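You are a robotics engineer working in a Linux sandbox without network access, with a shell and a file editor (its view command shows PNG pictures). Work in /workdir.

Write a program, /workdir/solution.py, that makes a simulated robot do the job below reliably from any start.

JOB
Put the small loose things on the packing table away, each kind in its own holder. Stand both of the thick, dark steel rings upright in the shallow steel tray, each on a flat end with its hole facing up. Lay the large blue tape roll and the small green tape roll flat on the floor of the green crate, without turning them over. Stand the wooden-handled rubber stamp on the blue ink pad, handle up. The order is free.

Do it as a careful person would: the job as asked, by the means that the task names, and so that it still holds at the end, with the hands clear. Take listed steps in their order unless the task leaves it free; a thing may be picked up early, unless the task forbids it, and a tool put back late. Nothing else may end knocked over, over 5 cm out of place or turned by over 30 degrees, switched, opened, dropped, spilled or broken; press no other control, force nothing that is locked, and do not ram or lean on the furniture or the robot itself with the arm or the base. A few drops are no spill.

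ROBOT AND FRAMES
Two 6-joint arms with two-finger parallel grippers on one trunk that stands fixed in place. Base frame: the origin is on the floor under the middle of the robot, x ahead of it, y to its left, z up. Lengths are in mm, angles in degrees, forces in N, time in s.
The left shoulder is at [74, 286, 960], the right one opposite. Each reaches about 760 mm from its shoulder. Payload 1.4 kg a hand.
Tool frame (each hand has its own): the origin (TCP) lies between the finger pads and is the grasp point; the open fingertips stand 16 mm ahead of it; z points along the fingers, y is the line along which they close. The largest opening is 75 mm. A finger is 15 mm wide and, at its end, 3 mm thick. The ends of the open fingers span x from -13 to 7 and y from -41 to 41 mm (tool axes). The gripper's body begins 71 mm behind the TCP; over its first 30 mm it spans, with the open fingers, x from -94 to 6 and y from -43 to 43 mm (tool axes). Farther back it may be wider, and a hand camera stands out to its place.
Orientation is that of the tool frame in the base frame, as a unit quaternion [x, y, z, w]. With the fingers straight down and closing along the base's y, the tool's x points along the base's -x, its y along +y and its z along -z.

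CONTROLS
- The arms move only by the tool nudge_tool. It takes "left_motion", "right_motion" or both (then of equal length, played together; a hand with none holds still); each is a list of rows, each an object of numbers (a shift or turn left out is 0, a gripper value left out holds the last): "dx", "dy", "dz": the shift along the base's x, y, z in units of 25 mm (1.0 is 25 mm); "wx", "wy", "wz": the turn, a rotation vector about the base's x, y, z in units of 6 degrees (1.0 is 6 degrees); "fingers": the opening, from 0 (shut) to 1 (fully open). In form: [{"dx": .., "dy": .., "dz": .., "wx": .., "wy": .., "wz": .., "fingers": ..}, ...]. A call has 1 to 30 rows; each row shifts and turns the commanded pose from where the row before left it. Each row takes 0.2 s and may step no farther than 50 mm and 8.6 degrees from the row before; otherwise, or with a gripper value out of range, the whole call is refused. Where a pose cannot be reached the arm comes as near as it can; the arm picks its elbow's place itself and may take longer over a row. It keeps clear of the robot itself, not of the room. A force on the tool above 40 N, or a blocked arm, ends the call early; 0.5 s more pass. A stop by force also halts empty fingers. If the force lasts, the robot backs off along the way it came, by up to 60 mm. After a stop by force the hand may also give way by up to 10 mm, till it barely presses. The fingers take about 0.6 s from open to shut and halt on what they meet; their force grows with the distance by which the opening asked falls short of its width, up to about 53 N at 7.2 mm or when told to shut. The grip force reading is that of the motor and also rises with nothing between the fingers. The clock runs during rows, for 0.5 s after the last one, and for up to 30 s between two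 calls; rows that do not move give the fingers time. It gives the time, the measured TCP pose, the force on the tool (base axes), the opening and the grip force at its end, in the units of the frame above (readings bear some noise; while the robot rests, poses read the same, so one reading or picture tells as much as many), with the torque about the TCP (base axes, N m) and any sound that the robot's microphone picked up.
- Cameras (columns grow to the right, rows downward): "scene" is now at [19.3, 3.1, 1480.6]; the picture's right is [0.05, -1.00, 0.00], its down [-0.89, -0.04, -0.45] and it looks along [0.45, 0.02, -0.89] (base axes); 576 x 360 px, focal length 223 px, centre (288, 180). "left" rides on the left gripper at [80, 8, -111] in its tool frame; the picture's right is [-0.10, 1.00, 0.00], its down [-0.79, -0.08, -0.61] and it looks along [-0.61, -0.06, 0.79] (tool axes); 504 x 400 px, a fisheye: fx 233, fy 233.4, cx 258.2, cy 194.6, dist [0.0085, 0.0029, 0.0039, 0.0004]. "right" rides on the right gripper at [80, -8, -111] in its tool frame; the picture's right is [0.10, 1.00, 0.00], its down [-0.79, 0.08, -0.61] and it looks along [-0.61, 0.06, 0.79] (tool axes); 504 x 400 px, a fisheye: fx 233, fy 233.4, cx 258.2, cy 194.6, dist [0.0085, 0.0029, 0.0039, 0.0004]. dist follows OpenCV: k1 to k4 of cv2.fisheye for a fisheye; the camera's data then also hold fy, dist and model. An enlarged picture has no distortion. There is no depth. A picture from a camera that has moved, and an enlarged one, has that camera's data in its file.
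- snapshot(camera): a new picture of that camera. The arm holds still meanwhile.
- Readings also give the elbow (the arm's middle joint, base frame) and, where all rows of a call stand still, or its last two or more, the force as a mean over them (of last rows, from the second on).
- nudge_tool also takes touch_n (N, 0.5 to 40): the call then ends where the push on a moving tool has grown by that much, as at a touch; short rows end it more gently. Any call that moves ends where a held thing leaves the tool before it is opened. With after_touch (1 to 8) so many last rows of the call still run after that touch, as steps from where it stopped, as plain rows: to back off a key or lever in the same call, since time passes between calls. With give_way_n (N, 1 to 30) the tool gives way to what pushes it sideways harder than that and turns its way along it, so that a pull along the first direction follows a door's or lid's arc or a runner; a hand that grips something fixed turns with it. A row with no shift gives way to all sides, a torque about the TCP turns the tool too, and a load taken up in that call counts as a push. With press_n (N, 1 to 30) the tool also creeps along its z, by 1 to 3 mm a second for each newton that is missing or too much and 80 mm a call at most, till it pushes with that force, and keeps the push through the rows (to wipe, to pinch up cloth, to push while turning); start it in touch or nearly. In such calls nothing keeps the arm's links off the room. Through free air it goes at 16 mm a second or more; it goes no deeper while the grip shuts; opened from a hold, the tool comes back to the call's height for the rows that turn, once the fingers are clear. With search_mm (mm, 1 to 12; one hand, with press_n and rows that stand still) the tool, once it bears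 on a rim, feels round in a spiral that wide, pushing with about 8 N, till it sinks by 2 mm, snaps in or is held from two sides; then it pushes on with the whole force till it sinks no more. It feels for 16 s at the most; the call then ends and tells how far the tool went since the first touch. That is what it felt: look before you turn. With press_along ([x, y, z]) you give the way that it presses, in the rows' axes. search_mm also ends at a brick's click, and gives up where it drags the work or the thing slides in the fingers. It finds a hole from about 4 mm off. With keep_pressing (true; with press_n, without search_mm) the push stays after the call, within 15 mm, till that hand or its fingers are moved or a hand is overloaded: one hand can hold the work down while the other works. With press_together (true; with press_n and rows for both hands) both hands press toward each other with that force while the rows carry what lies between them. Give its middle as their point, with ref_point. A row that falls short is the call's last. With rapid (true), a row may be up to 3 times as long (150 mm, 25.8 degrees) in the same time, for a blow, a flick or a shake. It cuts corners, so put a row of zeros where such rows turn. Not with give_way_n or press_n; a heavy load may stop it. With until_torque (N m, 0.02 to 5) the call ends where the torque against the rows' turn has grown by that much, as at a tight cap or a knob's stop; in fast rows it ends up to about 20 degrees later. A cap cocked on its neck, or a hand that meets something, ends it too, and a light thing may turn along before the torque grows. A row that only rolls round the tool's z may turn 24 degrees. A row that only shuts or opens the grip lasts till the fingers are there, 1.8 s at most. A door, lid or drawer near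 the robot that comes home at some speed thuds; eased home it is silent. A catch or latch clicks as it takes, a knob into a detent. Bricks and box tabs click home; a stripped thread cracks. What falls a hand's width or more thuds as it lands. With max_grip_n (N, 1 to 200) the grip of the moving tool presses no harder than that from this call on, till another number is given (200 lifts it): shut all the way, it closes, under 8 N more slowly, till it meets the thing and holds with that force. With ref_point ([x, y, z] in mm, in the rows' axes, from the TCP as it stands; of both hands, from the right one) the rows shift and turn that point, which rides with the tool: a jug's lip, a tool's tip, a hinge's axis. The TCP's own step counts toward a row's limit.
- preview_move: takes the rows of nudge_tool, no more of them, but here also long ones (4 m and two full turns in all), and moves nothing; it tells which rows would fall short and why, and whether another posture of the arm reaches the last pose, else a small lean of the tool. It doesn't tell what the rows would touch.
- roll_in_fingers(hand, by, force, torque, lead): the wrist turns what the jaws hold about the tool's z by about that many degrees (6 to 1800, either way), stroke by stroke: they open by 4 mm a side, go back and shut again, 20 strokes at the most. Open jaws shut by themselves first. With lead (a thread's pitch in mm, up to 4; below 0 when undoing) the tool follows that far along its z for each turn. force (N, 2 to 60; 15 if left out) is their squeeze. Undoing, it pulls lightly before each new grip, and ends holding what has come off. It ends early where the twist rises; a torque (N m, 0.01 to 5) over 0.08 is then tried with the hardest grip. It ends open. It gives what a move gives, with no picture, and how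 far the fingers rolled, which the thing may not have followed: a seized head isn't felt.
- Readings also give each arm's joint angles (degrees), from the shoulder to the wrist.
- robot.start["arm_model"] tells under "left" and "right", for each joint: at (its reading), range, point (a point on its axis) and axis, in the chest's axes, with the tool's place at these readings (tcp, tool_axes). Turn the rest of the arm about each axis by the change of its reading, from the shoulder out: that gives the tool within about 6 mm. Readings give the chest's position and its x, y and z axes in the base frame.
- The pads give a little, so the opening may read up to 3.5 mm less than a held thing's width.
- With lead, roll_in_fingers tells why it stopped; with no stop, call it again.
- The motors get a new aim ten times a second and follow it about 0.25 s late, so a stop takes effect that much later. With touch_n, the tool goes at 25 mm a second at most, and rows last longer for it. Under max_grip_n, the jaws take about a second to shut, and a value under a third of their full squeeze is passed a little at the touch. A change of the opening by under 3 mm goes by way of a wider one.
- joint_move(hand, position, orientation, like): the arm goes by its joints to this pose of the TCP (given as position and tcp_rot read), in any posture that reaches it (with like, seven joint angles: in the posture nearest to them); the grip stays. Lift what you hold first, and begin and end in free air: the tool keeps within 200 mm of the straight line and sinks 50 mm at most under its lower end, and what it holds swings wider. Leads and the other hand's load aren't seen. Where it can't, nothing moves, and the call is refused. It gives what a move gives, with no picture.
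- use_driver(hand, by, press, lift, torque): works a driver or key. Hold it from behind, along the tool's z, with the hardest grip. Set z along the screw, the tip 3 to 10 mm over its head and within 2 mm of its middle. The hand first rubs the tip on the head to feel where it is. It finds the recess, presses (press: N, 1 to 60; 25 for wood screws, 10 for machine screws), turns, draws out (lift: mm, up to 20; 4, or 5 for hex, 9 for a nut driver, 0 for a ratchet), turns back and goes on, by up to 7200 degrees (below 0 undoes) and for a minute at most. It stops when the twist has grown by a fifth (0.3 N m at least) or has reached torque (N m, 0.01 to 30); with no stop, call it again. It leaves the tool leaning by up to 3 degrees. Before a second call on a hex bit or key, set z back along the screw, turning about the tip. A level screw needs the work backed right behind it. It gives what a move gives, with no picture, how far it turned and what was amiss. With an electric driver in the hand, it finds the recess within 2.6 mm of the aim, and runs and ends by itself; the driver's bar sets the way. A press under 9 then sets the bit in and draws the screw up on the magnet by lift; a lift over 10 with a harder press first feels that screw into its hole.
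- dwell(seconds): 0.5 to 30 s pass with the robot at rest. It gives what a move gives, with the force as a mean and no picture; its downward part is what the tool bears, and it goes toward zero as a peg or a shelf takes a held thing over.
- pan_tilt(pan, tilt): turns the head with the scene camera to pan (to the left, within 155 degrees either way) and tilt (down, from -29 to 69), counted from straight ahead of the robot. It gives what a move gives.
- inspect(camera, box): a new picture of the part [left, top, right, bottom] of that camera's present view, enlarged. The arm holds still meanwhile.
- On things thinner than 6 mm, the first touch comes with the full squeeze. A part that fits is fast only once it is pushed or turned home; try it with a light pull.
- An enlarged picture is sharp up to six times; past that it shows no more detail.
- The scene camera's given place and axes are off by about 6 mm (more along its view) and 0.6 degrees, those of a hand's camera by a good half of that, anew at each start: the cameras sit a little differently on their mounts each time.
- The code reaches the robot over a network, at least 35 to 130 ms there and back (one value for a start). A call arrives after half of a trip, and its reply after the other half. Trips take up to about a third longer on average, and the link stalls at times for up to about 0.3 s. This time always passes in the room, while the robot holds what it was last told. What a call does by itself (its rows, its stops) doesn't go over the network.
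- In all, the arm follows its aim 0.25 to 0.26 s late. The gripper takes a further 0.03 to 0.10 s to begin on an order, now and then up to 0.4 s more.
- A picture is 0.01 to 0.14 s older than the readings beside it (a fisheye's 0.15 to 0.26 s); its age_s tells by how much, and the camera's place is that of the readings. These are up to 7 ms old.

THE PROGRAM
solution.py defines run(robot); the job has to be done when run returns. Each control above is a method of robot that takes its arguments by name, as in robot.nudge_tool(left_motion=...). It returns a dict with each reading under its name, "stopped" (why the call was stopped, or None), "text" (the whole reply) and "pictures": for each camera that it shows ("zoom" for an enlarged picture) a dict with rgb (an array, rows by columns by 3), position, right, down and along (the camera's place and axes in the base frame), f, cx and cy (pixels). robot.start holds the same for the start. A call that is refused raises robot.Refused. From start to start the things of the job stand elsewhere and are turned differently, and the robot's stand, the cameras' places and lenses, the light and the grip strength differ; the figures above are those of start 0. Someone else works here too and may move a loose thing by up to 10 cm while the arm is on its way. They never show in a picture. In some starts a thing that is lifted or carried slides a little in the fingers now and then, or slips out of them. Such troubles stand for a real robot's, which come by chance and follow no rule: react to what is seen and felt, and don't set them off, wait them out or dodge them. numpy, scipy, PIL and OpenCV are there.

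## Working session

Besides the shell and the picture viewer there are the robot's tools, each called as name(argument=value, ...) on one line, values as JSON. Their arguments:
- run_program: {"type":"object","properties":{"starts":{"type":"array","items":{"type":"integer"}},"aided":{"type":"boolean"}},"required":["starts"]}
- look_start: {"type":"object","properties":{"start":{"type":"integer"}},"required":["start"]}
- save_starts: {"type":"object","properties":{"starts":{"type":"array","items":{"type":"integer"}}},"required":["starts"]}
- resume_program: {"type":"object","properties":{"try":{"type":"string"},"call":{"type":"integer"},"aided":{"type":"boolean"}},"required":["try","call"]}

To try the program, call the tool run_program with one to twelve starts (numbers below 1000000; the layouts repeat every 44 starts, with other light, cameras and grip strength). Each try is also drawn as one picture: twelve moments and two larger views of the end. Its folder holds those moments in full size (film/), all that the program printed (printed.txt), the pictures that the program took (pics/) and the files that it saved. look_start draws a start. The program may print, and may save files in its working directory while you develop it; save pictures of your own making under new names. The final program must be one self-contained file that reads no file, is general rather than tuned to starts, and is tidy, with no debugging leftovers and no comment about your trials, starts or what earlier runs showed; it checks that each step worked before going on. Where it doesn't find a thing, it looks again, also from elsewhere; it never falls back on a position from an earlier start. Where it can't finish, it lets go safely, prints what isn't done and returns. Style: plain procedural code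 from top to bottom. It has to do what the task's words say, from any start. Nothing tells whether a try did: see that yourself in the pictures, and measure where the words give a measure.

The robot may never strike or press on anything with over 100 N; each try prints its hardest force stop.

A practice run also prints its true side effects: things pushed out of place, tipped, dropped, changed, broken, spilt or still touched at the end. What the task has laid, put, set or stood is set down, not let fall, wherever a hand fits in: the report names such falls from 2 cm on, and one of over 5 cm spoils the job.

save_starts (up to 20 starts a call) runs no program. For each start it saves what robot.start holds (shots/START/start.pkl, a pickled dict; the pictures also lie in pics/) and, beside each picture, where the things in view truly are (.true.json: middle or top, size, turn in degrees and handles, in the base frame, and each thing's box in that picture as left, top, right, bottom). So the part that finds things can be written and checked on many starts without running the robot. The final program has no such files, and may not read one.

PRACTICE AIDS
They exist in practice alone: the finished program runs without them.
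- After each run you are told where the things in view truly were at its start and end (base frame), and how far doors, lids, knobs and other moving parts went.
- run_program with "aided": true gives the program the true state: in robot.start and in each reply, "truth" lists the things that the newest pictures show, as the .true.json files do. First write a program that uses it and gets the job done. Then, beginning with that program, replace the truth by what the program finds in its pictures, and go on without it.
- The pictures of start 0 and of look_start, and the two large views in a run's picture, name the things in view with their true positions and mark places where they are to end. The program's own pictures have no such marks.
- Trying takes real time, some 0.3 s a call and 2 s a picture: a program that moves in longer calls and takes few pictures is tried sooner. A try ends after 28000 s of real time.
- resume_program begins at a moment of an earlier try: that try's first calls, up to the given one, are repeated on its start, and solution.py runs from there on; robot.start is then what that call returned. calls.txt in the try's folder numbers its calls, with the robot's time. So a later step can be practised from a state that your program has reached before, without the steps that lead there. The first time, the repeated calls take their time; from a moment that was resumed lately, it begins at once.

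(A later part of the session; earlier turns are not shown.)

```bash
cd /workdir && sed -n 830,1200p solution.py
```

```text
    others = others_than(cell, thing)
    found = detect(view, thing['kind'], np.r_[thing['pose'][:2, 3], TABLE], (span, span), others)
    if found is not None:
        move_with_contents(cell, thing, found['pose'])
        thing.update(found)
    return found is not None


def look(cell, arm, wanted=()):
    """Match a hand picture to the map, searching for any wanted thing that has moved."""
    picture = cell['robot'].snapshot(camera=arm['name'])['pictures'][arm['name']]
    moved = min(1, np.linalg.norm(arm['joints'] - arm.get('last_look', arm['joints'])) / 30) + 0.1
    arm['doubt'] = arm['doubt'] + moved * spread(*[0.3] * 6, 1.5, 1.5, 1.5, *[0] * 6)
    arm['last_look'] = arm['joints']

    def camera_of(errors):
        return hand_pose(arm, errors=errors) @ camera_seat(arm, errors)

    def run_fit(expected):
        return fit_to_map(view, expected, things, held)

    view = make_view(picture, camera_of(arm['errors']))
    mask_hand(view, arm)
    things, held = others_than(cell, arm['held']), [arm['held']] if arm['held'] else []
    errors, doubt, fitted = correct_errors(arm, camera_of, run_fit)
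    for thing, result in zip(things, fitted):
        thing.update(share=result['share'], match=result['match'])
    fitted_view = dict(view, pose=camera_of(errors))
    if any([relocate(cell, fitted_view, thing, 120) for thing in wanted if is_missing(thing)]):
        errors, doubt, fitted = correct_errors(arm, camera_of, run_fit)
    if sum(result['share'] * (result['match'] > GOOD_MATCH) for result in fitted) > 0.3:
        arm['errors'], arm['doubt'] = errors, doubt
        for thing, result in zip(things, fitted):
            if result['match'] > GOOD_MATCH:
                thing.update(result)
                lay_on_map(thing, things)
    view['pose'] = camera_of(arm['errors'])
    if arm['held'] is not None:
        arm['held']['pose'] = hand_pose(arm) @ arm['hold']
    return view


def head_view(cell, tilt):
    """Two enlarged head pictures, joined into one view of the whole table."""
    robot = cell['robot']
    take_readings(cell, robot.pan_tilt(pan=0, tilt=tilt))
    lens = robot.start['pictures']['scene']
    focal, x, y = lens['f'], lens['cx'], lens['cy']
    left, right = (robot.inspect(camera='scene', box=[x + focal * edge, y - 0.42 * focal,
                                                      x + focal * (edge + 1.344), y + 0.42 * focal]
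                                 )['pictures']['zoom'] for edge in (-0.87, -0.474))
    height, width, _ = left['rgb'].shape
    offset = np.array([[1, 0, left['cx'] - right['cx']], [0, 1, left['cy'] - right['cy']]])
    size = (int(width + offset[0, 2]), height)
    rgb = cv2.warpAffine(right['rgb'], offset, size, flags=cv2.INTER_CUBIC)
    rgb[:, :width - 4] = left['rgb'][:, :width - 4]
    return make_view(dict(left, rgb=rgb), picture_pose(left) @ cell['head_error'])


def find_the_rest(cell, view, middle, span):
    for kind in not_found(cell):
        found = detect(view, kind, middle, span, cell['things'])
        cell['things'] += [found] if found else []


def map_afresh(cell, view):
    """Find the things, and from their shapes the head camera's error; then do both again."""
    given, error = dict(view), np.zeros(6)
    for _ in range(2):
        cell['things'] = []
        find_the_rest(cell, view, *WHOLE_TABLE)
        error, _, cell['things'] = fit(given, spread(5, 5, 9, 0.6, 0.6, 0.6), cell['things'],
                                       [ANYWHERE] * len(cell['things']), start=error)
        view['pose'] = given['pose'] @ twist(error)
    cell['head_error'] = cell['head_error'] @ twist(error)


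def update_map(cell, view):
    """Search again for the things that have moved; those hidden from view stay on the map."""
    change, _, fitted = fit(view, spread(3, 3, 3, 0.3, 0.3, 0.3), cell['things'],
                            map_doubts(cell['things']))
    view['pose'] = view['pose'] @ twist(change)
    for thing, result in zip(cell['things'], fitted):
        thing.update(share=result['share'], match=result['match'])
    for holder in filter(is_missing, of_kind(cell, *FLOORS)):
        relocate(cell, view, holder, 120)
    cell['things'] = [thing for thing in cell['things'] if not is_missing(thing)]
    find_the_rest(cell, view, *WHOLE_TABLE)


def survey(cell, tilt):
    """Map the table from the head."""
    view = head_view(cell, tilt)
    if cell['things']:
        update_map(cell, view)
    else:
        map_afresh(cell, view)
    for thing in cell['things']:
        lay_on_map(thing, cell['things'])


# ---------------------------------------------------------------- planning

# The opening for taking each kind of thing, the width it then holds, and the opening to let go.
OPENINGS = {'bush': (75, 48, 64), 'blue': (48, 19, 34), 'green': (75, 62, 74),
            'stamp': (70, 31, 60), 'crate': (52, 18, 44)}
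EASY = 14


def clearance(balls, poses, obstacles):
    """For each hand pose, the least gap between the balls and the obstacles, up to 40."""
    points = apply(poses, balls[:, :3])
    radii = np.broadcast_to(balls[:, 3], points.shape[:-1])
    bottoms = points[..., 2] - radii
    gaps = np.where((balls[:, 2] < -50) | (bottoms < TABLE), np.minimum(bottoms - TABLE, 40), 40)
    for thing in obstacles:
        half_length, _, _, height = SHAPES[thing['kind']]
        near = ((bottoms < thing['pose'][2, 3] + height + 40)
                & (distance(poses, thing['pose']) < half_length + 320)[..., None])
        gaps[near] = np.minimum(gaps[near], surface_gap(thing, points[near]) - radii[near])
    return gaps.min(-1)


def pose_costs(arm, poses, opening, obstacles, blind_cost=0):
    """How awkward each hand pose is; infinite where it is out of reach or would collide."""
    joints, reach, play = solve(arm, poses)
    fits = (reach > 4) & (play > 3)
    joints, reach, play, costs = joints[fits], reach[fits], play[fits], np.full(fits.shape, np.inf)
    gap = np.minimum(clearance(hand_balls(arm, opening), poses[fits], obstacles),
                     clearance(MOTOR_BALLS, motor_pose(arm, poses[fits], joints), obstacles))
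    sight = apply(poses[fits], np.linspace(arm['mount'][:3, 3], [0, 0, 0], 12))
    from_base = np.linalg.norm(sight[:, 0, :2] - arm['base'][:2], axis=1)
    blocked = sum(surface_gap(thing, sight[:, :-2]).min(1) < 2
                  for thing in obstacles if thing['kind'] == 'crate')
    crowding = np.where((gap > 5) & (from_base > 110), np.maximum(0, 24 - gap) ** 2 / 24, np.inf)
    costs[fits] = (crowding + blind_cost * blocked + 60 * poses[fits][:, 2, 1] ** 2
                   + np.maximum(0, 24 - reach) ** 2 / 50 + np.maximum(0, 12 - play) ** 2 / 15
                   + 0.01 * abs(joints[:, 5]) + 0.02 * abs(joints[:, 4] - 90))
    return costs


def tilted_hand(tilts, touch):
    """Hand poses, tilted towards +x, that bring the tool point touch to the origin."""
    return turn('y', -np.asarray(tilts)) @ FINGERS_DOWN @ shift(*-np.array(touch))


def grips_for(kind):
    """The ways to hold a thing, as hand poses in its frame, with a cost for each."""
    if kind == 'crate':
        along = [turn('z', side) @ shift(x, 94, 119)
                 for side in (0, 180) for x in range(-105, 106, 21)]
        across = [turn('z', side) @ shift(x, 141, 119)
                  for side in (90, 270) for x in range(-56, 57, 14)]
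        hands = turn('z', [0, 180])[:, None] @ tilted_hand(range(0, 51, 10), (-2, 0, 4))
        grips = (np.array(along + across)[:, None, None] @ hands).reshape(-1, 4, 4)
    elif kind == 'stamp':
        hands = np.concatenate([tilted_hand(range(10, 61, 5), (-3, 0, -2)),
                                tilted_hand((62, 65, 68), (-1, 0, 6))])
        knobs = shift(z=KNOB_HEIGHT) @ turn('z', range(0, 180, 15))
        grips = (knobs[:, None] @ hands).reshape(-1, 4, 4)
    else:
        tilts = np.arange(-15, 51, 5)
        heights = 4 + 8 * np.cos(np.radians(tilts)) + 6 * abs(np.sin(np.radians(tilts)))
        grips = shift(z=heights) @ tilted_hand(tilts, (-2, 0, 8))
        if kind == 'blue':
            grips = np.concatenate([shift(y=47) @ grips, shift(y=-47) @ grips])
    return grips, 0.04 * abs(np.degrees(np.arccos(-grips[:, 2, 2])) - 15)


def symmetries(kind):
    return turn('z', range(0, 360, 10) if kind in RINGS else (0, 180))


def grip_costs(arm, kind, poses, grips, taking, obstacles):
    """Cost and best turn of each grip (rows) on a thing at each of the poses (columns)."""
    turns = symmetries(kind)
    opening, blind_cost = (OPENINGS[kind][0], 20) if taking else (OPENINGS[kind][2], 1)
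    costs = np.array([pose_costs(arm, poses[:, None] @ turns @ grip, opening, obstacles, blind_cost)
                      for grip in grips])
    return costs.min(-1), turns[costs.argmin(-1)]


def room_for(kind, poses, obstacles):
    """The level gap between a thing at each of the poses and the nearest obstacle."""
    points = apply(poses, slab(*SHAPES[kind][:3], 0))
    gaps = [footprint_gap(other['kind'], localise(other['pose'], points)).min(-1)
            for other in obstacles]
    return np.min(gaps + [np.full(len(poses), 99.0)], 0)


def holder_places(kind, holder, obstacles):
    """Free places for a thing on its holder's floor, in the holder's frame, with their costs."""
    middle, half_length, half_width, height = FLOORS[holder['kind']]
    if kind == 'stamp':
        x, y, angles = grid((0, -12, 12), (0, -9, 9), (0, -8, 8)).T
        places = shift(x, y + middle, height) @ turn('z', angles)
        gaps = floor_gap(holder, apply(holder['pose'] @ places, slab(*SHAPES[kind][:3], 0))).min(1)
        return places[gaps > 4], (15 - gaps[gaps > 4]) ** 2 / 12
    x, y = np.array([half_length, half_width]) - SHAPES[kind][0] - 9
    spots = grid(np.linspace(-x, x, 9), np.linspace(-y, y, 5 if y > 22 else 3))
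    places = shift(*spots.T, height)
    poses = holder['pose'] @ places
    gaps = np.minimum(floor_gap(holder, poses[:, :3, 3]) - SHAPES[kind][0],
                      room_for(kind, poses, [other for other in obstacles if other is not holder]))
    return places[gaps > 8], np.maximum(0, 20 - gaps[gaps > 8]) ** 2 / 40


def set_down_costs(cell, kind, poses, obstacles):
    """The cost of setting a thing down, by arm, grip and pose."""
    grips, extra = grips_for(kind)
    return np.array([grip_costs(arm, kind, poses, grips, False, obstacles)[0]
                     for arm in cell['arms']]) + extra[:, None]


def pick_up_costs(cell, kind, poses, obstacles, useful):
    """The cost of picking a thing up, by arm, grip and pose; only useful grips are tried."""
    grips = grips_for(kind)[0]
    costs = np.full(useful.shape + (len(poses),), np.inf)
    for index, arm in enumerate(cell['arms']):
        if useful[index].any():
            costs[index, useful[index]] = grip_costs(arm, kind, poses, grips[useful[index]],
                                                     True, obstacles)[0]
    return costs


def holder_goal(cell, kind, holder, obstacles, later=()):
    """Where a thing may go in its holder, leaving room for those that come later."""
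    places, costs = holder_places(kind, holder, obstacles)
    for other in later:
        theirs, their_costs = holder_places(other['kind'], holder, obstacles)
        if len(theirs) and len(places):
            their_costs = their_costs + set_down_costs(
                cell, other['kind'], holder['pose'] @ theirs, obstacles).min((0, 1))
            gaps = distance(places[:, None], theirs) - SHAPES[kind][0] - SHAPES[other['kind']][0]
            crowding = np.where(gaps > 14, np.maximum(0, 34 - gaps) ** 2 / 80, np.inf)
            costs = costs + np.minimum((their_costs + crowding).min(1), 60)
    return {'holder': holder, 'places': places, 'costs': costs}


def goal_poses(goal):
    return goal['places'] if goal['holder'] is None else goal['holder']['pose'] @ goal['places']


def goal_costs(cell, kind, goal, obstacles):
    """The least cost of reaching the goal, by arm and grip."""
    if not len(goal['places']):
        return np.full((2, len(grips_for(kind)[0])), np.inf)
    return (set_down_costs(cell, kind, goal_poses(goal), obstacles) + goal['costs']).min(-1)


def on_table(cell, points, margin):
    """Whether points lie over the part of the table on which things were first seen."""
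    inside = [cv2.pointPolygonTest(cell['table'], (float(x), float(y)), True)
              for x, y, _ in points.reshape(-1, 3)]
    return np.reshape(inside, points.shape[:-1]) > margin


def table_goal(cell, thing, obstacles, onward=None):
    """Free places on the table; with onward costs, those from which the thing can go on."""
    kind = thing['kind']
    places = shift(*grid(np.arange(240, 700, 30), np.arange(-480, 481, 30)).T, TABLE)
    if kind == 'stamp':
        places = (places[::2, None] @ turn('z', (0, 60, 120))).reshape(-1, 4, 4)
    room = room_for(kind, places, obstacles)
    free = (room > 20) & on_table(cell, places[:, :3, 3], min(SHAPES[kind][0], 35) - 12)
    places, costs = places[free], np.maximum(0, 45 - room[free]) / 8
    costs = costs + distance(places, thing['pose']) / 100
    if onward is not None and len(places):
        costs += (pick_up_costs(cell, kind, places, obstacles, np.isfinite(onward))
                  + onward[..., None]).min((0, 1))
    best = np.argsort(costs)[:min(40, np.isfinite(costs).sum())]
    return {'holder': None, 'places': places[best], 'costs': costs[best]}


def choose_grip(cell, thing, onward, obstacles):
    """The cheapest arm and grip, given what each costs further on."""
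    kind, poses = thing['kind'], thing['pose'][None]
    costs = onward + pick_up_costs(cell, kind, poses, obstacles, np.isfinite(onward))[..., 0]
    side, index = np.unravel_index(costs.argmin(), costs.shape)
    arm, grip = cell['arms'][side], grips_for(kind)[0][index]
    turned = grip_costs(arm, kind, poses, [grip], True, obstacles)[1][0, 0]
    return costs.min(), arm, turned @ grip


def crate_way(start, end):
    """The crate's poses on a straight slide."""
    change = untwist(between(start, end))
    count = int(np.linalg.norm(change[:3]) / 20) + 2
    return np.array([start @ twist(share * change) for share in np.linspace(0, 1, count)])


def choose_crate_grip(cell, way, obstacles):
    """The cheapest arm and grip on the crate's rim for sliding it along a way."""
    grips, extra = grips_for('crate')
    costs = np.array([np.max([pose_costs(arm, pose @ grips, OPENINGS['crate'][0],
                                         obstacles + [{'kind': 'crate', 'pose': pose}])
                              for pose in way[[0, len(way) // 2, -1]]], 0) for arm in cell['arms']])
    pull = unit(localise(way[0], way[-1][:3, 3]))
    costs += extra + abs(np.cross(grips[:, :3, 3], pull)[:, 2]) / 30
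    side, index = np.unravel_index(costs.argmin(), costs.shape)
    return costs.min(), cell['arms'][side], grips[index]


def packing_cost(cell, tapes, crate, obstacles):
    goal = holder_goal(cell, tapes[0]['kind'], crate, obstacles + [crate], tapes[1:])
    return goal_costs(cell, tapes[0]['kind'], goal, obstacles + [crate]).min() / len(tapes)


def choose_station(cell, tapes, crate):
    """Where the crate should stand, so that a hand can lay the tapes on its floor."""
    inside = [thing for thing in contents(cell, crate) if not thing['fallen']]
    obstacles = others_than(cell, crate, *tapes, *inside)
    best, best_cost = crate['pose'], packing_cost(cell, tapes, crate, obstacles + inside)
    towards = [np.arctan2(*(arm['base'] - crate['pose'][:3, 3])[1::-1]) for arm in cell['arms']]
    for length in range(30, 271, 30):
        slide_cost = 3 + length / 60
        if best_cost < max(slide_cost + 4, 9):
            break
        for angle in np.unique(np.round(np.add.outer(towards, (-0.45, 0, 0.45)) % (2 * np.pi), 2)):
            move = shift(length * np.cos(angle), length * np.sin(angle))
            way = crate_way(crate['pose'], move @ crate['pose'])
            if (any(room_for(other['kind'], other['pose'][None], [dict(crate, pose=pose)]) < min(
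                    12, room_for(other['kind'], other['pose'][None], [crate]) - 1)
                    for other in obstacles for pose in way)
                    or not on_table(cell, apply(way[-1], slab(142, 95, 14, 0)), -45).all()):
                continue
            moved = [dict(thing, pose=move @ thing['pose']) for thing in inside]
            slid = dict(crate, pose=way[-1])
            cost = slide_cost + packing_cost(cell, tapes, slid, obstacles + moved)
            if cost < best_cost:
                cost += max(0, choose_crate_grip(cell, way, obstacles)[0] - 6)
            if cost < best_cost:
                best, best_cost = way[-1], cost
    return best


def raised(arm, pose, heights):
    """Joint readings above a pose, with the hand tilted outward where the reach needs it."""
    _, reach, play = solve(arm, pose)
    sideways = unit(np.cross(pose[:3, 3] - arm['base'], [0, 0, 1]))
    tilts = spin(np.multiply.outer(np.arange(0, 60, 1.5), sideways))
    poses = (shift(*pose[:3, 3]) @ shift(z=np.asarray(heights, float)))[:, None] @ tilts
    joints, reaches, plays = solve(arm, poses @ shift(*-pose[:3, 3]) @ pose)
    shortfall = (np.maximum(0, np.clip(reach, 1, 6) - reaches)
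                 + np.maximum(0, np.clip(play, 1, 3) - plays))
    return joints[np.arange(len(joints)), (shortfall > 0.01).choose([0, 1 + shortfall]).argmin(1)]


def steps_between(start, end):
    return np.linspace(start, end, int(abs(end - start) / 20) + 2)


def route(cell, arm, pose, height):
    """A path up, across at the lowest safe level, and down to the height above the pose."""
    here = hand_pose(arm)
    balls = np.vstack([hand_balls(arm, max(arm['opening'], 40)), load_balls(arm)])
    obstacles = others_than(cell, arm['held'])
    floor = TABLE + (100 if not_found(cell) else 42)
    for level in np.arange(TABLE + 80, TABLE + 400, 20):
        up = raised(arm, here, steps_between(0, max(0, level - here[2, 3])))[1:]
        down = raised(arm, pose, steps_between(max(height, level - pose[2, 3]), height))
        across = hand_pose(arm, np.linspace(up[-1], down[0], 40))
        lowest = (apply(across, balls[:, :3])[..., 2] - balls[:, 3])[:, balls[:, 2] > -50].min()
        if clearance(balls, across, obstacles).min() > 24 and lowest > floor:
            break
    path = [arm['joints']]
    for joints in np.vstack([up, down]):
        if abs(joints - path[-1]).max() > 0.2:
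            path.append(joints)
    return path[1:]
```

```bash
cd /workdir && sed -n 1200,1583p solution.py; python3 -m pyflakes solution.py 2>&1 | head; python3 -c "import solution; print('ok')"
```

```text
# ---------------------------------------------------------------- picking and placing

# How far fingers that point straight ahead would push a thing on as they press it down.
SLANT_PUSH = 6


def park(cell, arm):
    """Take the arm to its own side, out of the head's view and the other arm's way."""
    if not arm['parked']:
        pose = shift(180, 600 * arm['side'], 1000) @ turn('z', 68 * arm['side'])
        follow(cell, arm, route(cell, arm, pose @ tilted_hand(10, (0, 0, 0)), 0), 35)
        arm['parked'] = True


def travel(cell, arm, pose, height):
    for other in cell['arms']:
        if other is not arm:
            park(cell, other)
    follow(cell, arm, route(cell, arm, pose, height), 25 if arm['held'] else 32)


def rise(cell, arm, height):
    follow(cell, arm, raised(arm, hand_pose(arm), steps_between(0, height)[1:]), 14)


def descend(cell, arm, pose, height, free=True):
    """Line up over the pose at the present height, and go straight down to the given one."""
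    heights = steps_between(hand_pose(arm)[2, 3] - pose[2, 3], height)
    follow(cell, arm, raised(arm, pose, heights), 12 if height > 0 else 7, free)


def hover_pose(arm, pose, height):
    return hand_pose(arm, raised(arm, pose, [height])[0])


def forget(cell, thing, reason):
    """Take a thing off the map, so that it is searched for again."""
    cell['things'] = others_than(cell, thing)
    return Setback('the %s %s' % (NAMES[thing['kind']], reason))


def check_in_place(cell, arm, thing):
    """Look at a thing; it is a setback if it is not where the plan has it."""
    planned = thing['pose']
    look(cell, arm, [thing])
    if is_missing(thing):
        raise forget(cell, thing, 'is not to be seen')
    if distance(planned, thing['pose']) > 18:
        raise Setback('the %s has been moved' % NAMES[thing['kind']])


def grasp(cell, arm, thing, grip):
    """Close the fingers on a thing, looking again on the way down."""
    opening, width, _ = OPENINGS[thing['kind']]
    if abs(arm['opening'] - opening) > 3:
        set_fingers(cell, arm, opening)
    travel(cell, arm, thing['pose'] @ grip, 85)
    check_in_place(cell, arm, thing)
    low = {'bush': 36, 'blue': 32, 'green': 26}.get(thing['kind'], 42)
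    descend(cell, arm, thing['pose'] @ grip, low)
    check_in_place(cell, arm, thing)
    settle(cell, arm, hover_pose(arm, thing['pose'] @ grip, low), 1.8)
    descend(cell, arm, thing['pose'] @ grip, 0, free=False)
    check_in_place(cell, arm, thing)
    error = (hand_pose(arm) - thing['pose'] @ grip)[:3, 3]
    if error[2] > 9 or np.linalg.norm(error) > 15:
        raise Setback('the fingers did not get round the %s' % NAMES[thing['kind']])
    settle(cell, arm, thing['pose'] @ grip, 3)
    set_fingers(cell, arm, 0)
    if not width - 7 < arm['opening'] < width + 6:
        raise Setback('the fingers did not close on the %s' % NAMES[thing['kind']])


def pick_up(cell, arm, thing, grip):
    grasp(cell, arm, thing, grip)
    hold = between(hand_pose(arm), thing['pose'])
    hold[1, 3] = np.linalg.inv(grip)[1, 3]
    arm['held'], arm['hold'], thing['fallen'] = thing, hold, False
    rise(cell, arm, 50)


def has_slipped(arm):
    return arm['opening'] < OPENINGS[arm['held']['kind']][1] - 10


def fit_held(view, arm, others):
    """Fit the held thing, which can sink in the fingers and swing about them."""
    held, pivot = arm['held'], np.linalg.inv(arm['hold'])[:3, 3]
    levers = np.eye(6)
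    levers[:3, 3:] = np.radians(np.cross(pivot, np.eye(3))).T
    doubt = levers @ spread(2.5, 2.5, 6, 8, 8, 4) @ levers.T
    best, = fit(view, FIXED, [held], [doubt], others)[2]
    for sink, angle in grid((10, 20, 0), (0, -20, 20)) if best['match'] < 0.5 else []:
        thing = dict(held, pose=shift(z=-sink) @ hand_pose(arm) @ turn('y', angle) @ arm['hold'])
        for _ in range(2):
            thing, = fit(view, FIXED, [thing], [doubt], others)[2]
        if thing['match'] > max(0.8, best['match'] + 0.05) and thing['share'] > 0.3:
            best = thing
    return best


def check_hold(cell, arm, wanted):
    """Look at the held thing and at what lies below, and note how it sits in the fingers."""
    thing = arm['held']
    view = look(cell, arm, wanted)
    if has_slipped(arm):
        raise Setback('the %s has slipped out' % NAMES[thing['kind']])
    fitted = fit_held(view, arm, others_than(cell, thing))
    if fitted['match'] > 0.6 and fitted['share'] > 0.3:
        thing['pose'] = fitted['pose']
        arm['hold'] = between(hand_pose(arm), fitted['pose'])


def choose_place(cell, arm, goal):
    """The best of the goal's places for the held thing as it sits in the fingers."""
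    thing = arm['held']
    costs, turns = grip_costs(arm, thing['kind'], goal_poses(goal), [np.linalg.inv(arm['hold'])],
                              False, others_than(cell, thing))
    costs = costs[0] + goal['costs']
    if np.isinf(costs).all():
        raise Setback('no way to set the %s down there' % NAMES[thing['kind']])
    return dict(goal, places=goal['places'][costs.argmin()] @ turns[0, costs.argmin()])


def release_pose(cell, arm, place, grip):
    """The hand pose that brings the held thing to the place, after any slide in the fingers."""
    thing, planned, level = arm['held'], place @ grip, place @ np.linalg.inv(arm['hold'])
    cost = pose_costs(arm, level[None], OPENINGS[thing['kind']][2], others_than(cell, thing))[0]
    if lean(planned @ arm['hold']) > 5 and np.isfinite(cost):
        return level
    return shift(*(place - planned @ arm['hold'])[:3, 3]) @ planned


def set_down(cell, arm, goal):
    """Carry the held thing to the goal, press it lightly onto the floor there, and let go."""
    thing, holder = arm['held'], goal['holder']
    wanted = [holder] if holder else []
    high, low = (150, 30) if holder and holder['kind'] == 'crate' else (60, 25)
    for _ in range(3):
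        place, grip = choose_place(cell, arm, goal), np.linalg.inv(arm['hold'])
        planned = goal_poses(place)
        travel(cell, arm, planned @ grip, high)
        check_hold(cell, arm, wanted)
        if holder and is_missing(holder):
            raise Setback('the %s is not to be seen' % NAMES[holder['kind']])
        if distance(planned, goal_poses(place)) < 18:
            break
    target = release_pose(cell, arm, goal_poses(place), grip)
    settle(cell, arm, hover_pose(arm, target, high), 3)
    descend(cell, arm, target, low)
    check_hold(cell, arm, wanted)
    target = release_pose(cell, arm, goal_poses(place), grip)
    target = shift(*-SLANT_PUSH * target[:2, 2]) @ target
    settle(cell, arm, hover_pose(arm, target, low), 2.5)
    descend(cell, arm, target, -5, free=False)
    short = hand_pose(arm)[2, 3] - target[2, 3]
    if short > 6:
        descend(cell, arm, target, -5 - min(short, 10), free=False)
    if hand_pose(arm)[2, 3] > target[2, 3] + 12:
        raise Setback('the %s did not get down' % NAMES[thing['kind']])
    let_go(cell, arm)
    rise(cell, arm, 70)
    look(cell, arm, [thing])
    if is_missing(thing):
        raise forget(cell, thing, 'did not stay where it was set down')


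def let_go(cell, arm):
    """Neither press on the thing nor bear it, so that the hand stays still as it opens."""
    thing, arm['held'], arm['sag'] = arm['held'], None, np.zeros(6)
    lay_on_map(thing, cell['things'])
    follow(cell, arm, [arm['joints']], 7, free=False)
    set_fingers(cell, arm, OPENINGS[thing['kind']][2])


def carry(cell, thing, goal, onward):
    cost, arm, grip = choose_grip(cell, thing, onward, others_than(cell, thing))
    if np.isinf(cost):
        raise Setback('no way to move the %s' % NAMES[thing['kind']])
    pick_up(cell, arm, thing, grip)
    set_down(cell, arm, goal)


def stage(cell, thing, onward, obstacles):
    """Move a thing to a place on the table from which it can go on to its holder."""
    thing['staged'] = thing.get('staged', 0) + 1
    goal = table_goal(cell, thing, obstacles, onward)
    carry(cell, thing, goal, goal_costs(cell, thing['kind'], goal, others_than(cell, thing)))


def put_away(cell, thing, holder, later):
    obstacles = others_than(cell, thing)
    goal = holder_goal(cell, thing['kind'], holder, obstacles, later)
    onward = goal_costs(cell, thing['kind'], goal, obstacles)
    if np.isinf(onward.min()):
        raise Setback('no place for the %s is in reach' % NAMES[thing['kind']])
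    bearable = onward.min() + EASY + 10 * thing.get('staged', 0)
    if choose_grip(cell, thing, onward, obstacles)[0] > bearable:
        stage(cell, thing, onward, obstacles)
    else:
        carry(cell, thing, goal, onward)


def slide_crate(cell, crate, end):
    """Take the crate by its rim and slide it over the table."""
    cost, arm, grip = choose_crate_grip(cell, crate_way(crate['pose'], end),
                                        others_than(cell, crate, *contents(cell, crate)))
    if np.isinf(cost):
        raise Setback('no way to slide the crate')
    grasp(cell, arm, crate, grip)
    cell.setdefault('home', crate['pose'])
    grip = between(crate['pose'], hand_pose(arm))
    try:
        follow(cell, arm, solve(arm, crate_way(crate['pose'], end)[1:] @ grip)[0], 10, free=False)
    finally:
        reached = hand_pose(arm) @ np.linalg.inv(grip)
        move_with_contents(cell, crate, rest_pose('crate', reached, []))
    set_fingers(cell, arm, OPENINGS['crate'][2])
    rise(cell, arm, 85)
    look(cell, arm, [crate])


# ---------------------------------------------------------------- taking stock

def empty_hand(cell, arm):
    """Set down what is still held, on a free spot if that works, and lift the hand clear."""
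    thing = arm['held']
    if thing is not None and has_slipped(arm):
        arm['held'], arm['sag'], cell['things'] = None, np.zeros(6), others_than(cell, thing)
    renew_aim(cell, arm)
    if arm['held'] is not None:
        thing['troubles'] = thing.get('troubles', 0) + 1
        if thing['troubles'] % 3:
            set_down(cell, arm, table_goal(cell, thing, others_than(cell, thing)))
        else:
            drop = (rest_pose(thing['kind'], thing['pose'], cell['things']) - thing['pose'])[2, 3]
            descend(cell, arm, shift(z=drop) @ hand_pose(arm), -5, free=False)
            let_go(cell, arm)
    if arm['shut']:
        set_fingers(cell, arm, arm['opening'] + 25)
    if hand_pose(arm)[2, 3] < TABLE + 170:
        rise(cell, arm, 60)


def search_by_hand(cell):
    """Look down into the crate and over the table with the hand cameras."""
    spots = [crate['pose'][:3, 3] for crate in of_kind(cell, 'crate')]
    for spot in spots + list(grid((420, 700), (330, 0, -330), [TABLE])):
        if not_found(cell):
            arm = cell['arms'][int(spot[1] < 0)]
            x, y, _ = spot - arm['base']
            far = np.clip(np.hypot(x, y) - 80, 280, 560)
            pose = (shift(*arm['base'][:2], TABLE + 220) @ turn('z', np.degrees(np.arctan2(y, x)))
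                    @ shift(far) @ tilted_hand(max(0, far - 400) / 4.5, (0, 0, 0)))
            travel(cell, arm, pose, 0)
            find_the_rest(cell, look(cell, arm), spot, (200, 200))


def take_stock(cell):
    """Free the hands and bring the map up to date, looking further for what is not found."""
    for arm in cell['arms']:
        if not arm['parked']:
            empty_hand(cell, arm)
            park(cell, arm)
    for tilt in (55, 49, 63):
        if tilt == 55 or not_found(cell):
            survey(cell, tilt)
    if cell['searches'] > 0 and not_found(cell):
        cell['searches'] -= 1
        search_by_hand(cell)
    cell['station'], cell['upset'] = None, False


# ---------------------------------------------------------------- the job

def is_put_away(cell, thing):
    kind = thing['kind']
    points = apply(thing['pose'], slab(*SHAPES[kind][:3], 0))
    return not thing['fallen'] and any(floor_gap(holder, points).min() > -4
                                       for holder in of_kind(cell, HOLDERS[kind]))


def still_out(cell, *kinds):
    """The things not yet put away: first any that has fallen, last any that resists."""
    return sorted((thing for thing in of_kind(cell, *kinds) if not is_put_away(cell, thing)),
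                  key=lambda thing: (thing.get('staged', 0) // 3, not thing['fallen']))


def astray_crates(cell):
    """The crate, if it has been slid and is not back where it stood."""
    return [crate for crate in of_kind(cell, 'crate') if 'home' in cell
            and (abs(untwist(between(same_way_round(cell['home'], crate['pose']), crate['pose'])))
                 > [12, 12, 99, 99, 99, 8]).any()]


def unfinished(cell):
    return (['%s not found' % NAMES[kind] for kind in not_found(cell)]
            + ['%s not put away' % NAMES[thing['kind']] for thing in still_out(cell, *HOLDERS)]
            + ['crate not back in its place' for _ in astray_crates(cell)])


def get_ready(cell):
    for arm in sorted(cell['arms'], key=lambda arm: arm['joints'][0]):
        renew_aim(cell, arm)
        find_camera_seat(cell, arm)
        park(cell, arm)


def bring_crate_near(cell, tapes, crate):
    """Clear the crate's way or slide it within reach; False when it stands well already."""
    if cell['station'] is None:
        cell['station'] = choose_station(cell, tapes, crate)
    if distance(crate['pose'], cell['station']) < 15:
        return False
    way = [dict(crate, pose=pose) for pose in crate_way(crate['pose'], cell['station'])]
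    for index, tape in enumerate(tapes):
        obstacles = others_than(cell, crate, tape) + way[-1:]
        later = tapes[:index] + tapes[index + 1:]
        goal = holder_goal(cell, tape['kind'], way[-1], obstacles, later)
        onward = goal_costs(cell, tape['kind'], goal, obstacles)
        awkward = choose_grip(cell, tape, onward, obstacles)[0] > onward.min() + EASY
        in_the_way = room_for(tape['kind'], tape['pose'][None], way) < 12
        if in_the_way or (awkward and 'staged' not in tape):
            stage(cell, tape, onward, obstacles + way[:-1:3])
            return True
    end, cell['station'] = cell['station'], None
    slide_crate(cell, crate, end)
    return True


def fill_holder(cell, kind):
    """Do the next step towards filling a holder; False when none is left."""
    things = still_out(cell, *[other for other in HOLDERS if HOLDERS[other] == kind])
    if not things or not of_kind(cell, kind):
        return False
    holder, = of_kind(cell, kind)
    if kind != 'crate' or not bring_crate_near(cell, things, holder):
        put_away(cell, things[0], holder, things[1:])
    return True


def return_crate(cell):
    for crate in astray_crates(cell):
        slide_crate(cell, crate, same_way_round(cell['home'], crate['pose']))
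    return bool(astray_crates(cell))


def persist(cell, step, *arguments):
    """Repeat a step while there is more of it to do, taking stock after each setback."""
    setbacks = 0
    for _ in range(14):
        try:
            if cell['upset'] and step is not take_stock:
                take_stock(cell)
            if not step(cell, *arguments):
                return
        except (Setback, cell['robot'].Refused) as setback:
            cell['upset'], cell['trouble'], setbacks = True, setback, setbacks + 1
            if setbacks == 5:
                return


def run(robot):
    cell = {'robot': robot, 'arms': [new_arm('left', 1), new_arm('right', -1)], 'things': [],
            'head_error': np.eye(4), 'station': None, 'searches': 3,
            'upset': False, 'trouble': None}
    take_readings(cell, robot.start)
    persist(cell, get_ready)
    persist(cell, take_stock)
    outlines = [apply(thing['pose'], slab(*SHAPES[thing['kind']][:3], 0))
                for thing in cell['things']]
    for _ in range(3):
        if outlines and unfinished(cell):
            cell['table'] = cv2.convexHull(np.vstack(outlines)[:, :2].astype(np.float32))
            for holder in ('pad', 'tray', 'crate'):
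                persist(cell, fill_holder, holder)
            persist(cell, return_crate)
            persist(cell, take_stock)
    if unfinished(cell):
        print('Not done: %s. Last trouble: %s.' % (', '.join(unfinished(cell)), cell['trouble']))
    else:
        print('Everything is put away.')
python3.13: No module named pyflakes
ok
```

```bash
cd /workdir && tail -c 200 src/b_vision.py | cat -A | tail -4; head -3 src/c_arm.py | cat -A; cat build.py; cat > tmp/static.py <<'E'
import ast,builtins,symtable,re
s=open('solution.py').read()
t=symtable.symtable(s,'solution.py','exec')
top={x.get_name() for x in t.get_symbols() if x.is_assigned() or x.is_imported() or x.is_namespace()}
used=set()
def walk(tb):
    for x in tb.get_symbols():
        if x.is_referenced() and (x.is_global() or tb is t): used.add(x.get_name())
        if tb is not t and x.is_local() and not x.is_referenced() and x.get_name() not in('_','.0') and not any(x.get_name() in [y.get_name() for y in c.get_symbols()] for c in tb.get_children()):
            print('unused local',tb.get_name(),x.get_name())
    for c in tb.get_children(): walk(c)
walk(t)
print('undefined',used-top-set(dir(builtins)))
print('unused',top-used)
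L=s.split('\n')
for i,l in enumerate(L):
    if l.startswith('# ------') and (L[i-1] or L[i-2]): print('spacing',i+1)
    if l.rstrip()!=l: print('trail',i+1)
E
python3 tmp/static.py
```

```text
            best = fallen$
            lay_on_map(best, others)$
    return best$
$
# ---------------------------------------------------------------- the arms$
$
LOWER = np.array([-148, -88, 14, -88, 2, -118])$
import glob,sys,re
s=''.join(open(f).read() for f in sorted(glob.glob('/workdir/src/?_*.py')))
if 'final' in sys.argv: s=''.join(l for l in s.splitlines(True) if '#DBG' not in l).rstrip()+'\n'
open('/workdir/solution.py','w').write(s);print(len(s.splitlines()),'lines')
unused local outline stops
unused local free_of_neck points
unused local finger_edges eye
unused local finger_edges stops
unused local hides radius
unused local detect tilts
unused local finger_points opening
unused local finger_points side
unused local hand_balls opening
unused local correct_errors camera
unused local others_than things
unused local of_kind cell
unused local not_found cell
unused local contents holder
unused local look fitted_view
unused local grip_costs arm
unused local grip_costs poses
unused local grip_costs obstacles
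unused local grip_costs opening
unused local grip_costs blind_cost
unused local room_for points
unused local set_down_costs poses
unused local set_down_costs obstacles
unused local set_down_costs grips
unused local on_table cell
unused local choose_crate_grip obstacles
unused local choose_crate_grip arm
undefined set()
unused {'run'}
spacing 565
```

```bash
cd /workdir && echo >> src/b_vision.py && python3 build.py final && python3 tmp/static.py | grep -v "unused local"; cp solution.py tmp/final_candidate.py; md5sum solution.py
```

```text
1584 lines
undefined set()
unused {'run'}
912e239c6c526755b6d6477dfffef154  solution.py
```

run_program(starts=[40,41,42,43,721629,514324,501801,395096,498483,589130,504920,248870], aided=false)

```text
start 40: the program ran to its end; ended at 462 s after 239 calls; force stops 0; side effects: none; picture: runs/031_start40/film.png
truly, at the start (base frame, mm): steel bush middle [397.0, -103.0, 765.0], turned 106.0 degrees; steel tray top [550.0, -210.0, 753.0], turned 0.0 degrees; steel bush middle [366.0, -18.0, 765.0], turned -176.0 degrees; masking tape middle [435.0, 89.0, 762.0], turned -167.0 degrees; bright green crate top [724.0, 85.0, 759.0], turned -174.0 degrees; insulating tape middle [415.0, 216.0, 759.0], turned 12.0 degrees; rubber stamp middle [416.0, 340.0, 789.0], turned -89.0 degrees; ink pad top [549.0, 417.0, 764.0], turned -152.0 degrees; ink pad middle [566.0, 385.0, 758.0], turned -152.0 degrees; steel tray middle [550.0, -210.0, 762.0], turned 0.0 degrees; bright green crate middle [724.0, 85.0, 815.0], turned -174.0 degrees
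truly, at the end (base frame, mm): steel bush middle [598.0, -209.0, 769.0], turned 67.0 degrees; steel tray top [550.0, -210.0, 753.0], turned 0.0 degrees; steel bush middle [525.0, -210.0, 769.0], turned 144.0 degrees; masking tape middle [662.0, 66.0, 771.0], turned 178.0 degrees; bright green crate top [727.0, 92.0, 759.0], turned -174.0 degrees; insulating tape middle [770.0, 97.0, 768.0], turned 112.0 degrees; rubber stamp middle [550.0, 414.0, 803.0], turned -152.0 degrees; ink pad top [549.0, 417.0, 764.0], turned -152.0 degrees
Everything is put away.

start 41: the program ran to its end; ended at 370 s after 221 calls; force stops 0; side effects: green tote was pushed out of place; picture: runs/031_start41/film.png
truly, at the start (base frame, mm): steel bush middle [582.0, 13.0, 765.0], turned -60.0 degrees; steel tray top [782.0, 127.0, 753.0], turned 22.0 degrees; steel bush middle [448.0, 37.0, 765.0], turned -25.0 degrees; masking tape middle [305.0, 190.0, 762.0], turned -65.0 degrees; insulating tape middle [350.0, 432.0, 759.0], turned -54.0 degrees; rubber stamp middle [257.0, 458.0, 789.0], turned 94.0 degrees; ink pad top [307.0, 604.0, 764.0], turned 25.0 degrees; ink pad middle [292.0, 637.0, 758.0], turned 25.0 degrees
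truly, at the end (base frame, mm): steel bush middle [582.0, 13.0, 765.0], turned -60.0 degrees; steel tray top [782.0, 127.0, 753.0], turned 22.0 degrees; steel bush middle [448.0, 37.0, 765.0], turned -25.0 degrees; masking tape middle [550.0, 525.0, 771.0], turned -110.0 degrees; bright green crate top [597.0, 474.0, 759.0], turned -62.0 degrees; insulating tape middle [621.0, 435.0, 768.0], turned -17.0 degrees; rubber stamp middle [311.0, 605.0, 803.0], turned 25.0 degrees; ink pad top [307.0, 604.0, 764.0], turned 25.0 degrees; ink pad middle [292.0, 637.0, 758.0], turned 25.0 degrees
Not done: steel ring not put away, steel ring not put away. Last trouble: no place for the steel ring is in reach.

start 42: the program ran to its end; ended at 405 s after 206 calls; force stops 0; side effects: none; picture: runs/031_start42/film.png
truly, at the start (base frame, mm): steel bush middle [364.0, -334.0, 765.0], turned 89.0 degrees; steel tray top [574.0, -400.0, 753.0], turned 4.0 degrees; steel bush middle [375.0, -262.0, 765.0], turned 80.0 degrees; masking tape middle [480.0, -166.0, 762.0], turned -97.0 degrees; insulating tape middle [406.0, -23.0, 759.0], turned -82.0 degrees; rubber stamp middle [404.0, 227.0, 789.0], turned -152.0 degrees; ink pad top [620.0, 191.0, 764.0], turned -60.0 degrees; steel tray middle [574.0, -400.0, 762.0], turned 4.0 degrees; bright green crate middle [701.0, -139.0, 815.0], turned -97.0 degrees; ink pad middle [651.0, 209.0, 758.0], turned -60.0 degrees
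truly, at the end (base frame, mm): steel bush middle [604.0, -399.0, 769.0], turned 103.0 degrees; steel tray top [574.0, -400.0, 753.0], turned 4.0 degrees; steel bush middle [528.0, -405.0, 769.0], turned 27.0 degrees; masking tape middle [703.0, -83.0, 771.0], turned -167.0 degrees; insulating tape middle [692.0, -200.0, 768.0], turned -147.0 degrees; rubber stamp middle [612.0, 192.0, 803.0], turned 122.0 degrees; ink pad top [620.0, 191.0, 764.0], turned -60.0 degrees
Everything is put away.

start 43: the program ran to its end; ended at 343 s after 178 calls; force stops 0; side effects: none; picture: runs/031_start43/film.png
truly, at the start (base frame, mm): steel bush middle [324.0, -428.0, 765.0], turned 3.0 degrees; steel tray top [500.0, -426.0, 753.0], turned 6.0 degrees; steel bush middle [356.0, -251.0, 765.0], turned 9.0 degrees; masking tape middle [373.0, -147.0, 762.0], turned 4.0 degrees; insulating tape middle [415.0, -4.0, 759.0], turned -83.0 degrees; rubber stamp middle [401.0, 165.0, 789.0], turned 39.0 degrees; ink pad top [682.0, 198.0, 764.0], turned 152.0 degrees; bright green crate middle [570.0, -119.0, 815.0], turned -90.0 degrees; steel tray middle [500.0, -426.0, 762.0], turned 6.0 degrees
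truly, at the end (base frame, mm): steel bush middle [473.0, -428.0, 769.0], turned -1.0 degrees; steel tray top [500.0, -426.0, 753.0], turned 6.0 degrees; steel bush middle [549.0, -421.0, 769.0], turned -56.0 degrees; masking tape middle [591.0, -186.0, 771.0], turned 45.0 degrees; insulating tape middle [573.0, -74.0, 768.0], turned 115.0 degrees; rubber stamp middle [689.0, 197.0, 803.0], turned -30.0 degrees; ink pad top [682.0, 198.0, 764.0], turned 152.0 degrees; steel tray middle [500.0, -426.0, 762.0], turned 6.0 degrees
Everything is put away.

start 721629: the program ran to its end; ended at 269 s after 144 calls; force stops 0; side effects: none; picture: runs/031_start721629/film.png
truly, at the start (base frame, mm): steel bush middle [338.0, -393.0, 765.0], turned 81.0 degrees; steel tray top [480.0, -372.0, 753.0], turned -180.0 degrees; steel bush middle [326.0, -299.0, 765.0], turned 30.0 degrees; masking tape middle [352.0, -140.0, 762.0], turned 180.0 degrees; bright green crate top [595.0, -176.0, 759.0], turned 174.0 degrees; insulating tape middle [282.0, -18.0, 759.0], turned -134.0 degrees; rubber stamp middle [334.0, 138.0, 789.0], turned -31.0 degrees; ink pad top [534.0, 224.0, 764.0], turned 28.0 degrees; steel tray middle [480.0, -372.0, 762.0], turned -180.0 degrees; bright green crate middle [595.0, -176.0, 815.0], turned 174.0 degrees; ink pad middle [517.0, 256.0, 758.0], turned 28.0 degrees
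truly, at the end (base frame, mm): steel bush middle [432.0, -373.0, 769.0], turned 81.0 degrees; steel tray top [480.0, -373.0, 753.0], turned -180.0 degrees; steel bush middle [527.0, -375.0, 769.0], turned 22.0 degrees; masking tape middle [650.0, -165.0, 771.0], turned 164.0 degrees; bright green crate top [595.0, -179.0, 759.0], turned 174.0 degrees; rubber stamp middle [534.0, 225.0, 803.0], turned 27.0 degrees; ink pad top [534.0, 224.0, 764.0], turned 28.0 degrees; steel tray middle [480.0, -373.0, 762.0], turned -180.0 degrees
Everything is put away.

start 514324: the program ran to its end; ended at 371 s after 181 calls; force stops 0; side effects: none; picture: runs/031_start514324/film.png
truly, at the start (base frame, mm): steel bush middle [354.0, -375.0, 765.0], turned 99.0 degrees; steel tray top [658.0, -315.0, 753.0], turned -159.0 degrees; steel bush middle [429.0, -255.0, 765.0], turned -14.0 degrees; masking tape middle [372.0, -43.0, 762.0], turned -170.0 degrees; bright green crate top [716.0, 48.0, 759.0], turned -5.0 degrees; insulating tape middle [478.0, 119.0, 759.0], turned 132.0 degrees; rubber stamp middle [356.0, 129.0, 789.0], turned 46.0 degrees; ink pad top [612.0, 303.0, 764.0], turned -39.0 degrees; ink pad middle [634.0, 332.0, 758.0], turned -39.0 degrees; bright green crate middle [716.0, 48.0, 815.0], turned -5.0 degrees
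truly, at the end (base frame, mm): steel bush middle [688.0, -303.0, 769.0], turned 80.0 degrees; steel tray top [658.0, -315.0, 753.0], turned -159.0 degrees; steel bush middle [616.0, -333.0, 769.0], turned -2.0 degrees; masking tape middle [649.0, 37.0, 771.0], turned -39.0 degrees; bright green crate top [716.0, 50.0, 759.0], turned -5.0 degrees; insulating tape middle [786.0, 44.0, 768.0], turned 147.0 degrees; rubber stamp middle [615.0, 304.0, 803.0], turned 141.0 degrees; ink pad top [612.0, 303.0, 764.0], turned -39.0 degrees
Everything is put away.

start 501801: the program ran to its end; ended at 364 s after 190 calls; force stops 0; side effects: none; picture: runs/031_start501801/film.png
truly, at the start (base frame, mm): steel bush middle [380.0, -310.0, 765.0], turned 71.0 degrees; steel tray top [665.0, -181.0, 753.0], turned 29.0 degrees; steel bush middle [392.0, -93.0, 765.0], turned -74.0 degrees; masking tape middle [406.0, 69.0, 762.0], turned -100.0 degrees; bright green crate top [694.0, 53.0, 759.0], turned -180.0 degrees; insulating tape middle [444.0, 222.0, 759.0], turned 46.0 degrees; rubber stamp middle [383.0, 347.0, 789.0], turned 61.0 degrees; ink pad top [669.0, 366.0, 764.0], turned -178.0 degrees; bright green crate middle [694.0, 53.0, 815.0], turned -180.0 degrees; ink pad middle [670.0, 330.0, 758.0], turned -178.0 degrees; steel tray middle [665.0, -181.0, 762.0], turned 29.0 degrees
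truly, at the end (base frame, mm): steel bush middle [625.0, -203.0, 769.0], turned 97.0 degrees; steel tray top [665.0, -181.0, 753.0], turned 29.0 degrees; steel bush middle [676.0, -175.0, 769.0], turned -76.0 degrees; masking tape middle [727.0, 49.0, 771.0], turned 156.0 degrees; bright green crate top [692.0, 47.0, 759.0], turned 179.0 degrees; insulating tape middle [603.0, 48.0, 768.0], turned 6.0 degrees; rubber stamp middle [671.0, 368.0, 803.0], turned 2.0 degrees; ink pad top [669.0, 366.0, 764.0], turned -178.0 degrees
Everything is put away.

start 395096: the program ran to its end; ended at 437 s after 219 calls; force stops 0; side effects: none; picture: runs/031_start395096/film.png
truly, at the start (base frame, mm): steel bush middle [505.0, -340.0, 765.0], turned 77.0 degrees; steel tray top [717.0, -373.0, 753.0], turned 94.0 degrees; steel bush middle [374.0, -197.0, 765.0], turned 51.0 degrees; masking tape middle [489.0, 28.0, 762.0], turned -86.0 degrees; bright green crate top [726.0, -132.0, 759.0], turned 175.0 degrees; insulating tape middle [377.0, 20.0, 759.0], turned -178.0 degrees; rubber stamp middle [478.0, 266.0, 789.0], turned -93.0 degrees; ink pad top [787.0, 260.0, 764.0], turned 135.0 degrees
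truly, at the end (base frame, mm): steel bush middle [712.0, -346.0, 769.0], turned 91.0 degrees; steel tray top [717.0, -373.0, 753.0], turned 94.0 degrees; steel bush middle [705.0, -420.0, 769.0], turned -19.0 degrees; masking tape middle [761.0, -127.0, 771.0], turned -94.0 degrees; bright green crate top [724.0, -126.0, 759.0], turned 177.0 degrees; insulating tape middle [639.0, -120.0, 768.0], turned 129.0 degrees; rubber stamp middle [784.0, 262.0, 803.0], turned -45.0 degrees; ink pad top [787.0, 260.0, 764.0], turned 135.0 degrees
Everything is put away.

start 498483: the program ran to its end; ended at 393 s after 200 calls; force stops 0; side effects: none; picture: runs/031_start498483/film.png
truly, at the start (base frame, mm): steel bush middle [357.0, -347.0, 765.0], turned -135.0 degrees; steel tray top [529.0, -362.0, 753.0], turned -96.0 degrees; steel bush middle [329.0, -210.0, 765.0], turned -163.0 degrees; masking tape middle [358.0, -82.0, 762.0], turned 33.0 degrees; insulating tape middle [405.0, 76.0, 759.0], turned -171.0 degrees; rubber stamp middle [356.0, 153.0, 789.0], turned 147.0 degrees; ink pad top [466.0, 264.0, 764.0], turned 3.0 degrees; ink pad middle [464.0, 300.0, 758.0], turned 3.0 degrees; steel tray middle [529.0, -362.0, 762.0], turned -96.0 degrees; bright green crate middle [592.0, -62.0, 815.0], turned 104.0 degrees
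truly, at the end (base frame, mm): steel bush middle [546.0, -335.0, 769.0], turned -131.0 degrees; steel tray top [529.0, -362.0, 753.0], turned -96.0 degrees; steel bush middle [523.0, -406.0, 769.0], turned 91.0 degrees; masking tape middle [595.0, -9.0, 771.0], turned -35.0 degrees; bright green crate top [586.0, -64.0, 759.0], turned 103.0 degrees; insulating tape middle [600.0, -129.0, 768.0], turned 173.0 degrees; rubber stamp middle [471.0, 264.0, 803.0], turned -177.0 degrees; ink pad top [466.0, 264.0, 764.0], turned 3.0 degrees
Everything is put away.

start 589130: the program ran to its end; ended at 407 s after 206 calls; force stops 0; side effects: none; picture: runs/031_start589130/film.png
truly, at the start (base frame, mm): steel bush middle [463.0, -341.0, 765.0], turned -127.0 degrees; steel tray top [707.0, -376.0, 753.0], turned 107.0 degrees; steel bush middle [457.0, -224.0, 765.0], turned 125.0 degrees; masking tape middle [488.0, -76.0, 762.0], turned -161.0 degrees; bright green crate top [777.0, -107.0, 759.0], turned -178.0 degrees; insulating tape middle [558.0, 131.0, 759.0], turned -76.0 degrees; rubber stamp middle [549.0, 312.0, 789.0], turned 170.0 degrees; ink pad top [764.0, 200.0, 764.0], turned -40.0 degrees
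truly, at the end (base frame, mm): steel bush middle [684.0, -352.0, 769.0], turned -96.0 degrees; steel tray top [707.0, -376.0, 753.0], turned 107.0 degrees; steel bush middle [707.0, -426.0, 769.0], turned 120.0 degrees; masking tape middle [844.0, -87.0, 771.0], turned 156.0 degrees; bright green crate top [778.0, -112.0, 759.0], turned -177.0 degrees; insulating tape middle [689.0, -115.0, 768.0], turned 155.0 degrees; rubber stamp middle [758.0, 199.0, 803.0], turned 139.0 degrees; ink pad top [764.0, 200.0, 764.0], turned -40.0 degrees
Everything is put away.

start 504920: the program ran to its end; ended at 413 s after 214 calls; force stops 0; side effects: none; picture: runs/031_start504920/film.png
truly, at the start (base frame, mm): steel bush middle [505.0, -340.0, 765.0], turned 77.0 degrees; steel tray top [717.0, -373.0, 753.0], turned 94.0 degrees; steel bush middle [374.0, -197.0, 765.0], turned 51.0 degrees; masking tape middle [489.0, 28.0, 762.0], turned -86.0 degrees; bright green crate top [726.0, -132.0, 759.0], turned 175.0 degrees; insulating tape middle [377.0, 20.0, 759.0], turned -178.0 degrees; rubber stamp middle [478.0, 266.0, 789.0], turned -93.0 degrees; ink pad top [787.0, 260.0, 764.0], turned 135.0 degrees
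truly, at the end (base frame, mm): steel bush middle [705.0, -407.0, 769.0], turned 91.0 degrees; steel tray top [717.0, -373.0, 753.0], turned 94.0 degrees; steel bush middle [690.0, -332.0, 769.0], turned -7.0 degrees; masking tape middle [770.0, -148.0, 771.0], turned -141.0 degrees; bright green crate top [721.0, -126.0, 759.0], turned 177.0 degrees; rubber stamp middle [782.0, 262.0, 803.0], turned -46.0 degrees; ink pad top [787.0, 260.0, 764.0], turned 135.0 degrees
Everything is put away.

start 248870: the program ran to its end; ended at 359 s after 185 calls; force stops 0; side effects: none; picture: runs/031_start248870/film.png
truly, at the start (base frame, mm): steel bush middle [420.0, -372.0, 765.0], turned 121.0 degrees; steel tray top [657.0, -285.0, 753.0], turned 19.0 degrees; steel bush middle [317.0, -194.0, 765.0], turned -83.0 degrees; masking tape middle [380.0, -31.0, 762.0], turned 164.0 degrees; bright green crate top [649.0, -12.0, 759.0], turned 161.0 degrees; insulating tape middle [364.0, 93.0, 759.0], turned -13.0 degrees; rubber stamp middle [427.0, 260.0, 789.0], turned 5.0 degrees; ink pad top [609.0, 242.0, 764.0], turned -80.0 degrees; steel tray middle [657.0, -285.0, 762.0], turned 19.0 degrees; bright green crate middle [649.0, -12.0, 815.0], turned 161.0 degrees
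truly, at the end (base frame, mm): steel bush middle [612.0, -300.0, 769.0], turned 150.0 degrees; steel tray top [657.0, -285.0, 753.0], turned 19.0 degrees; steel bush middle [685.0, -277.0, 769.0], turned -16.0 degrees; masking tape middle [684.0, -26.0, 771.0], turned 173.0 degrees; bright green crate top [650.0, -15.0, 759.0], turned 161.0 degrees; rubber stamp middle [610.0, 242.0, 803.0], turned -81.0 degrees; ink pad top [609.0, 242.0, 764.0], turned -80.0 degrees
Everything is put away.
```

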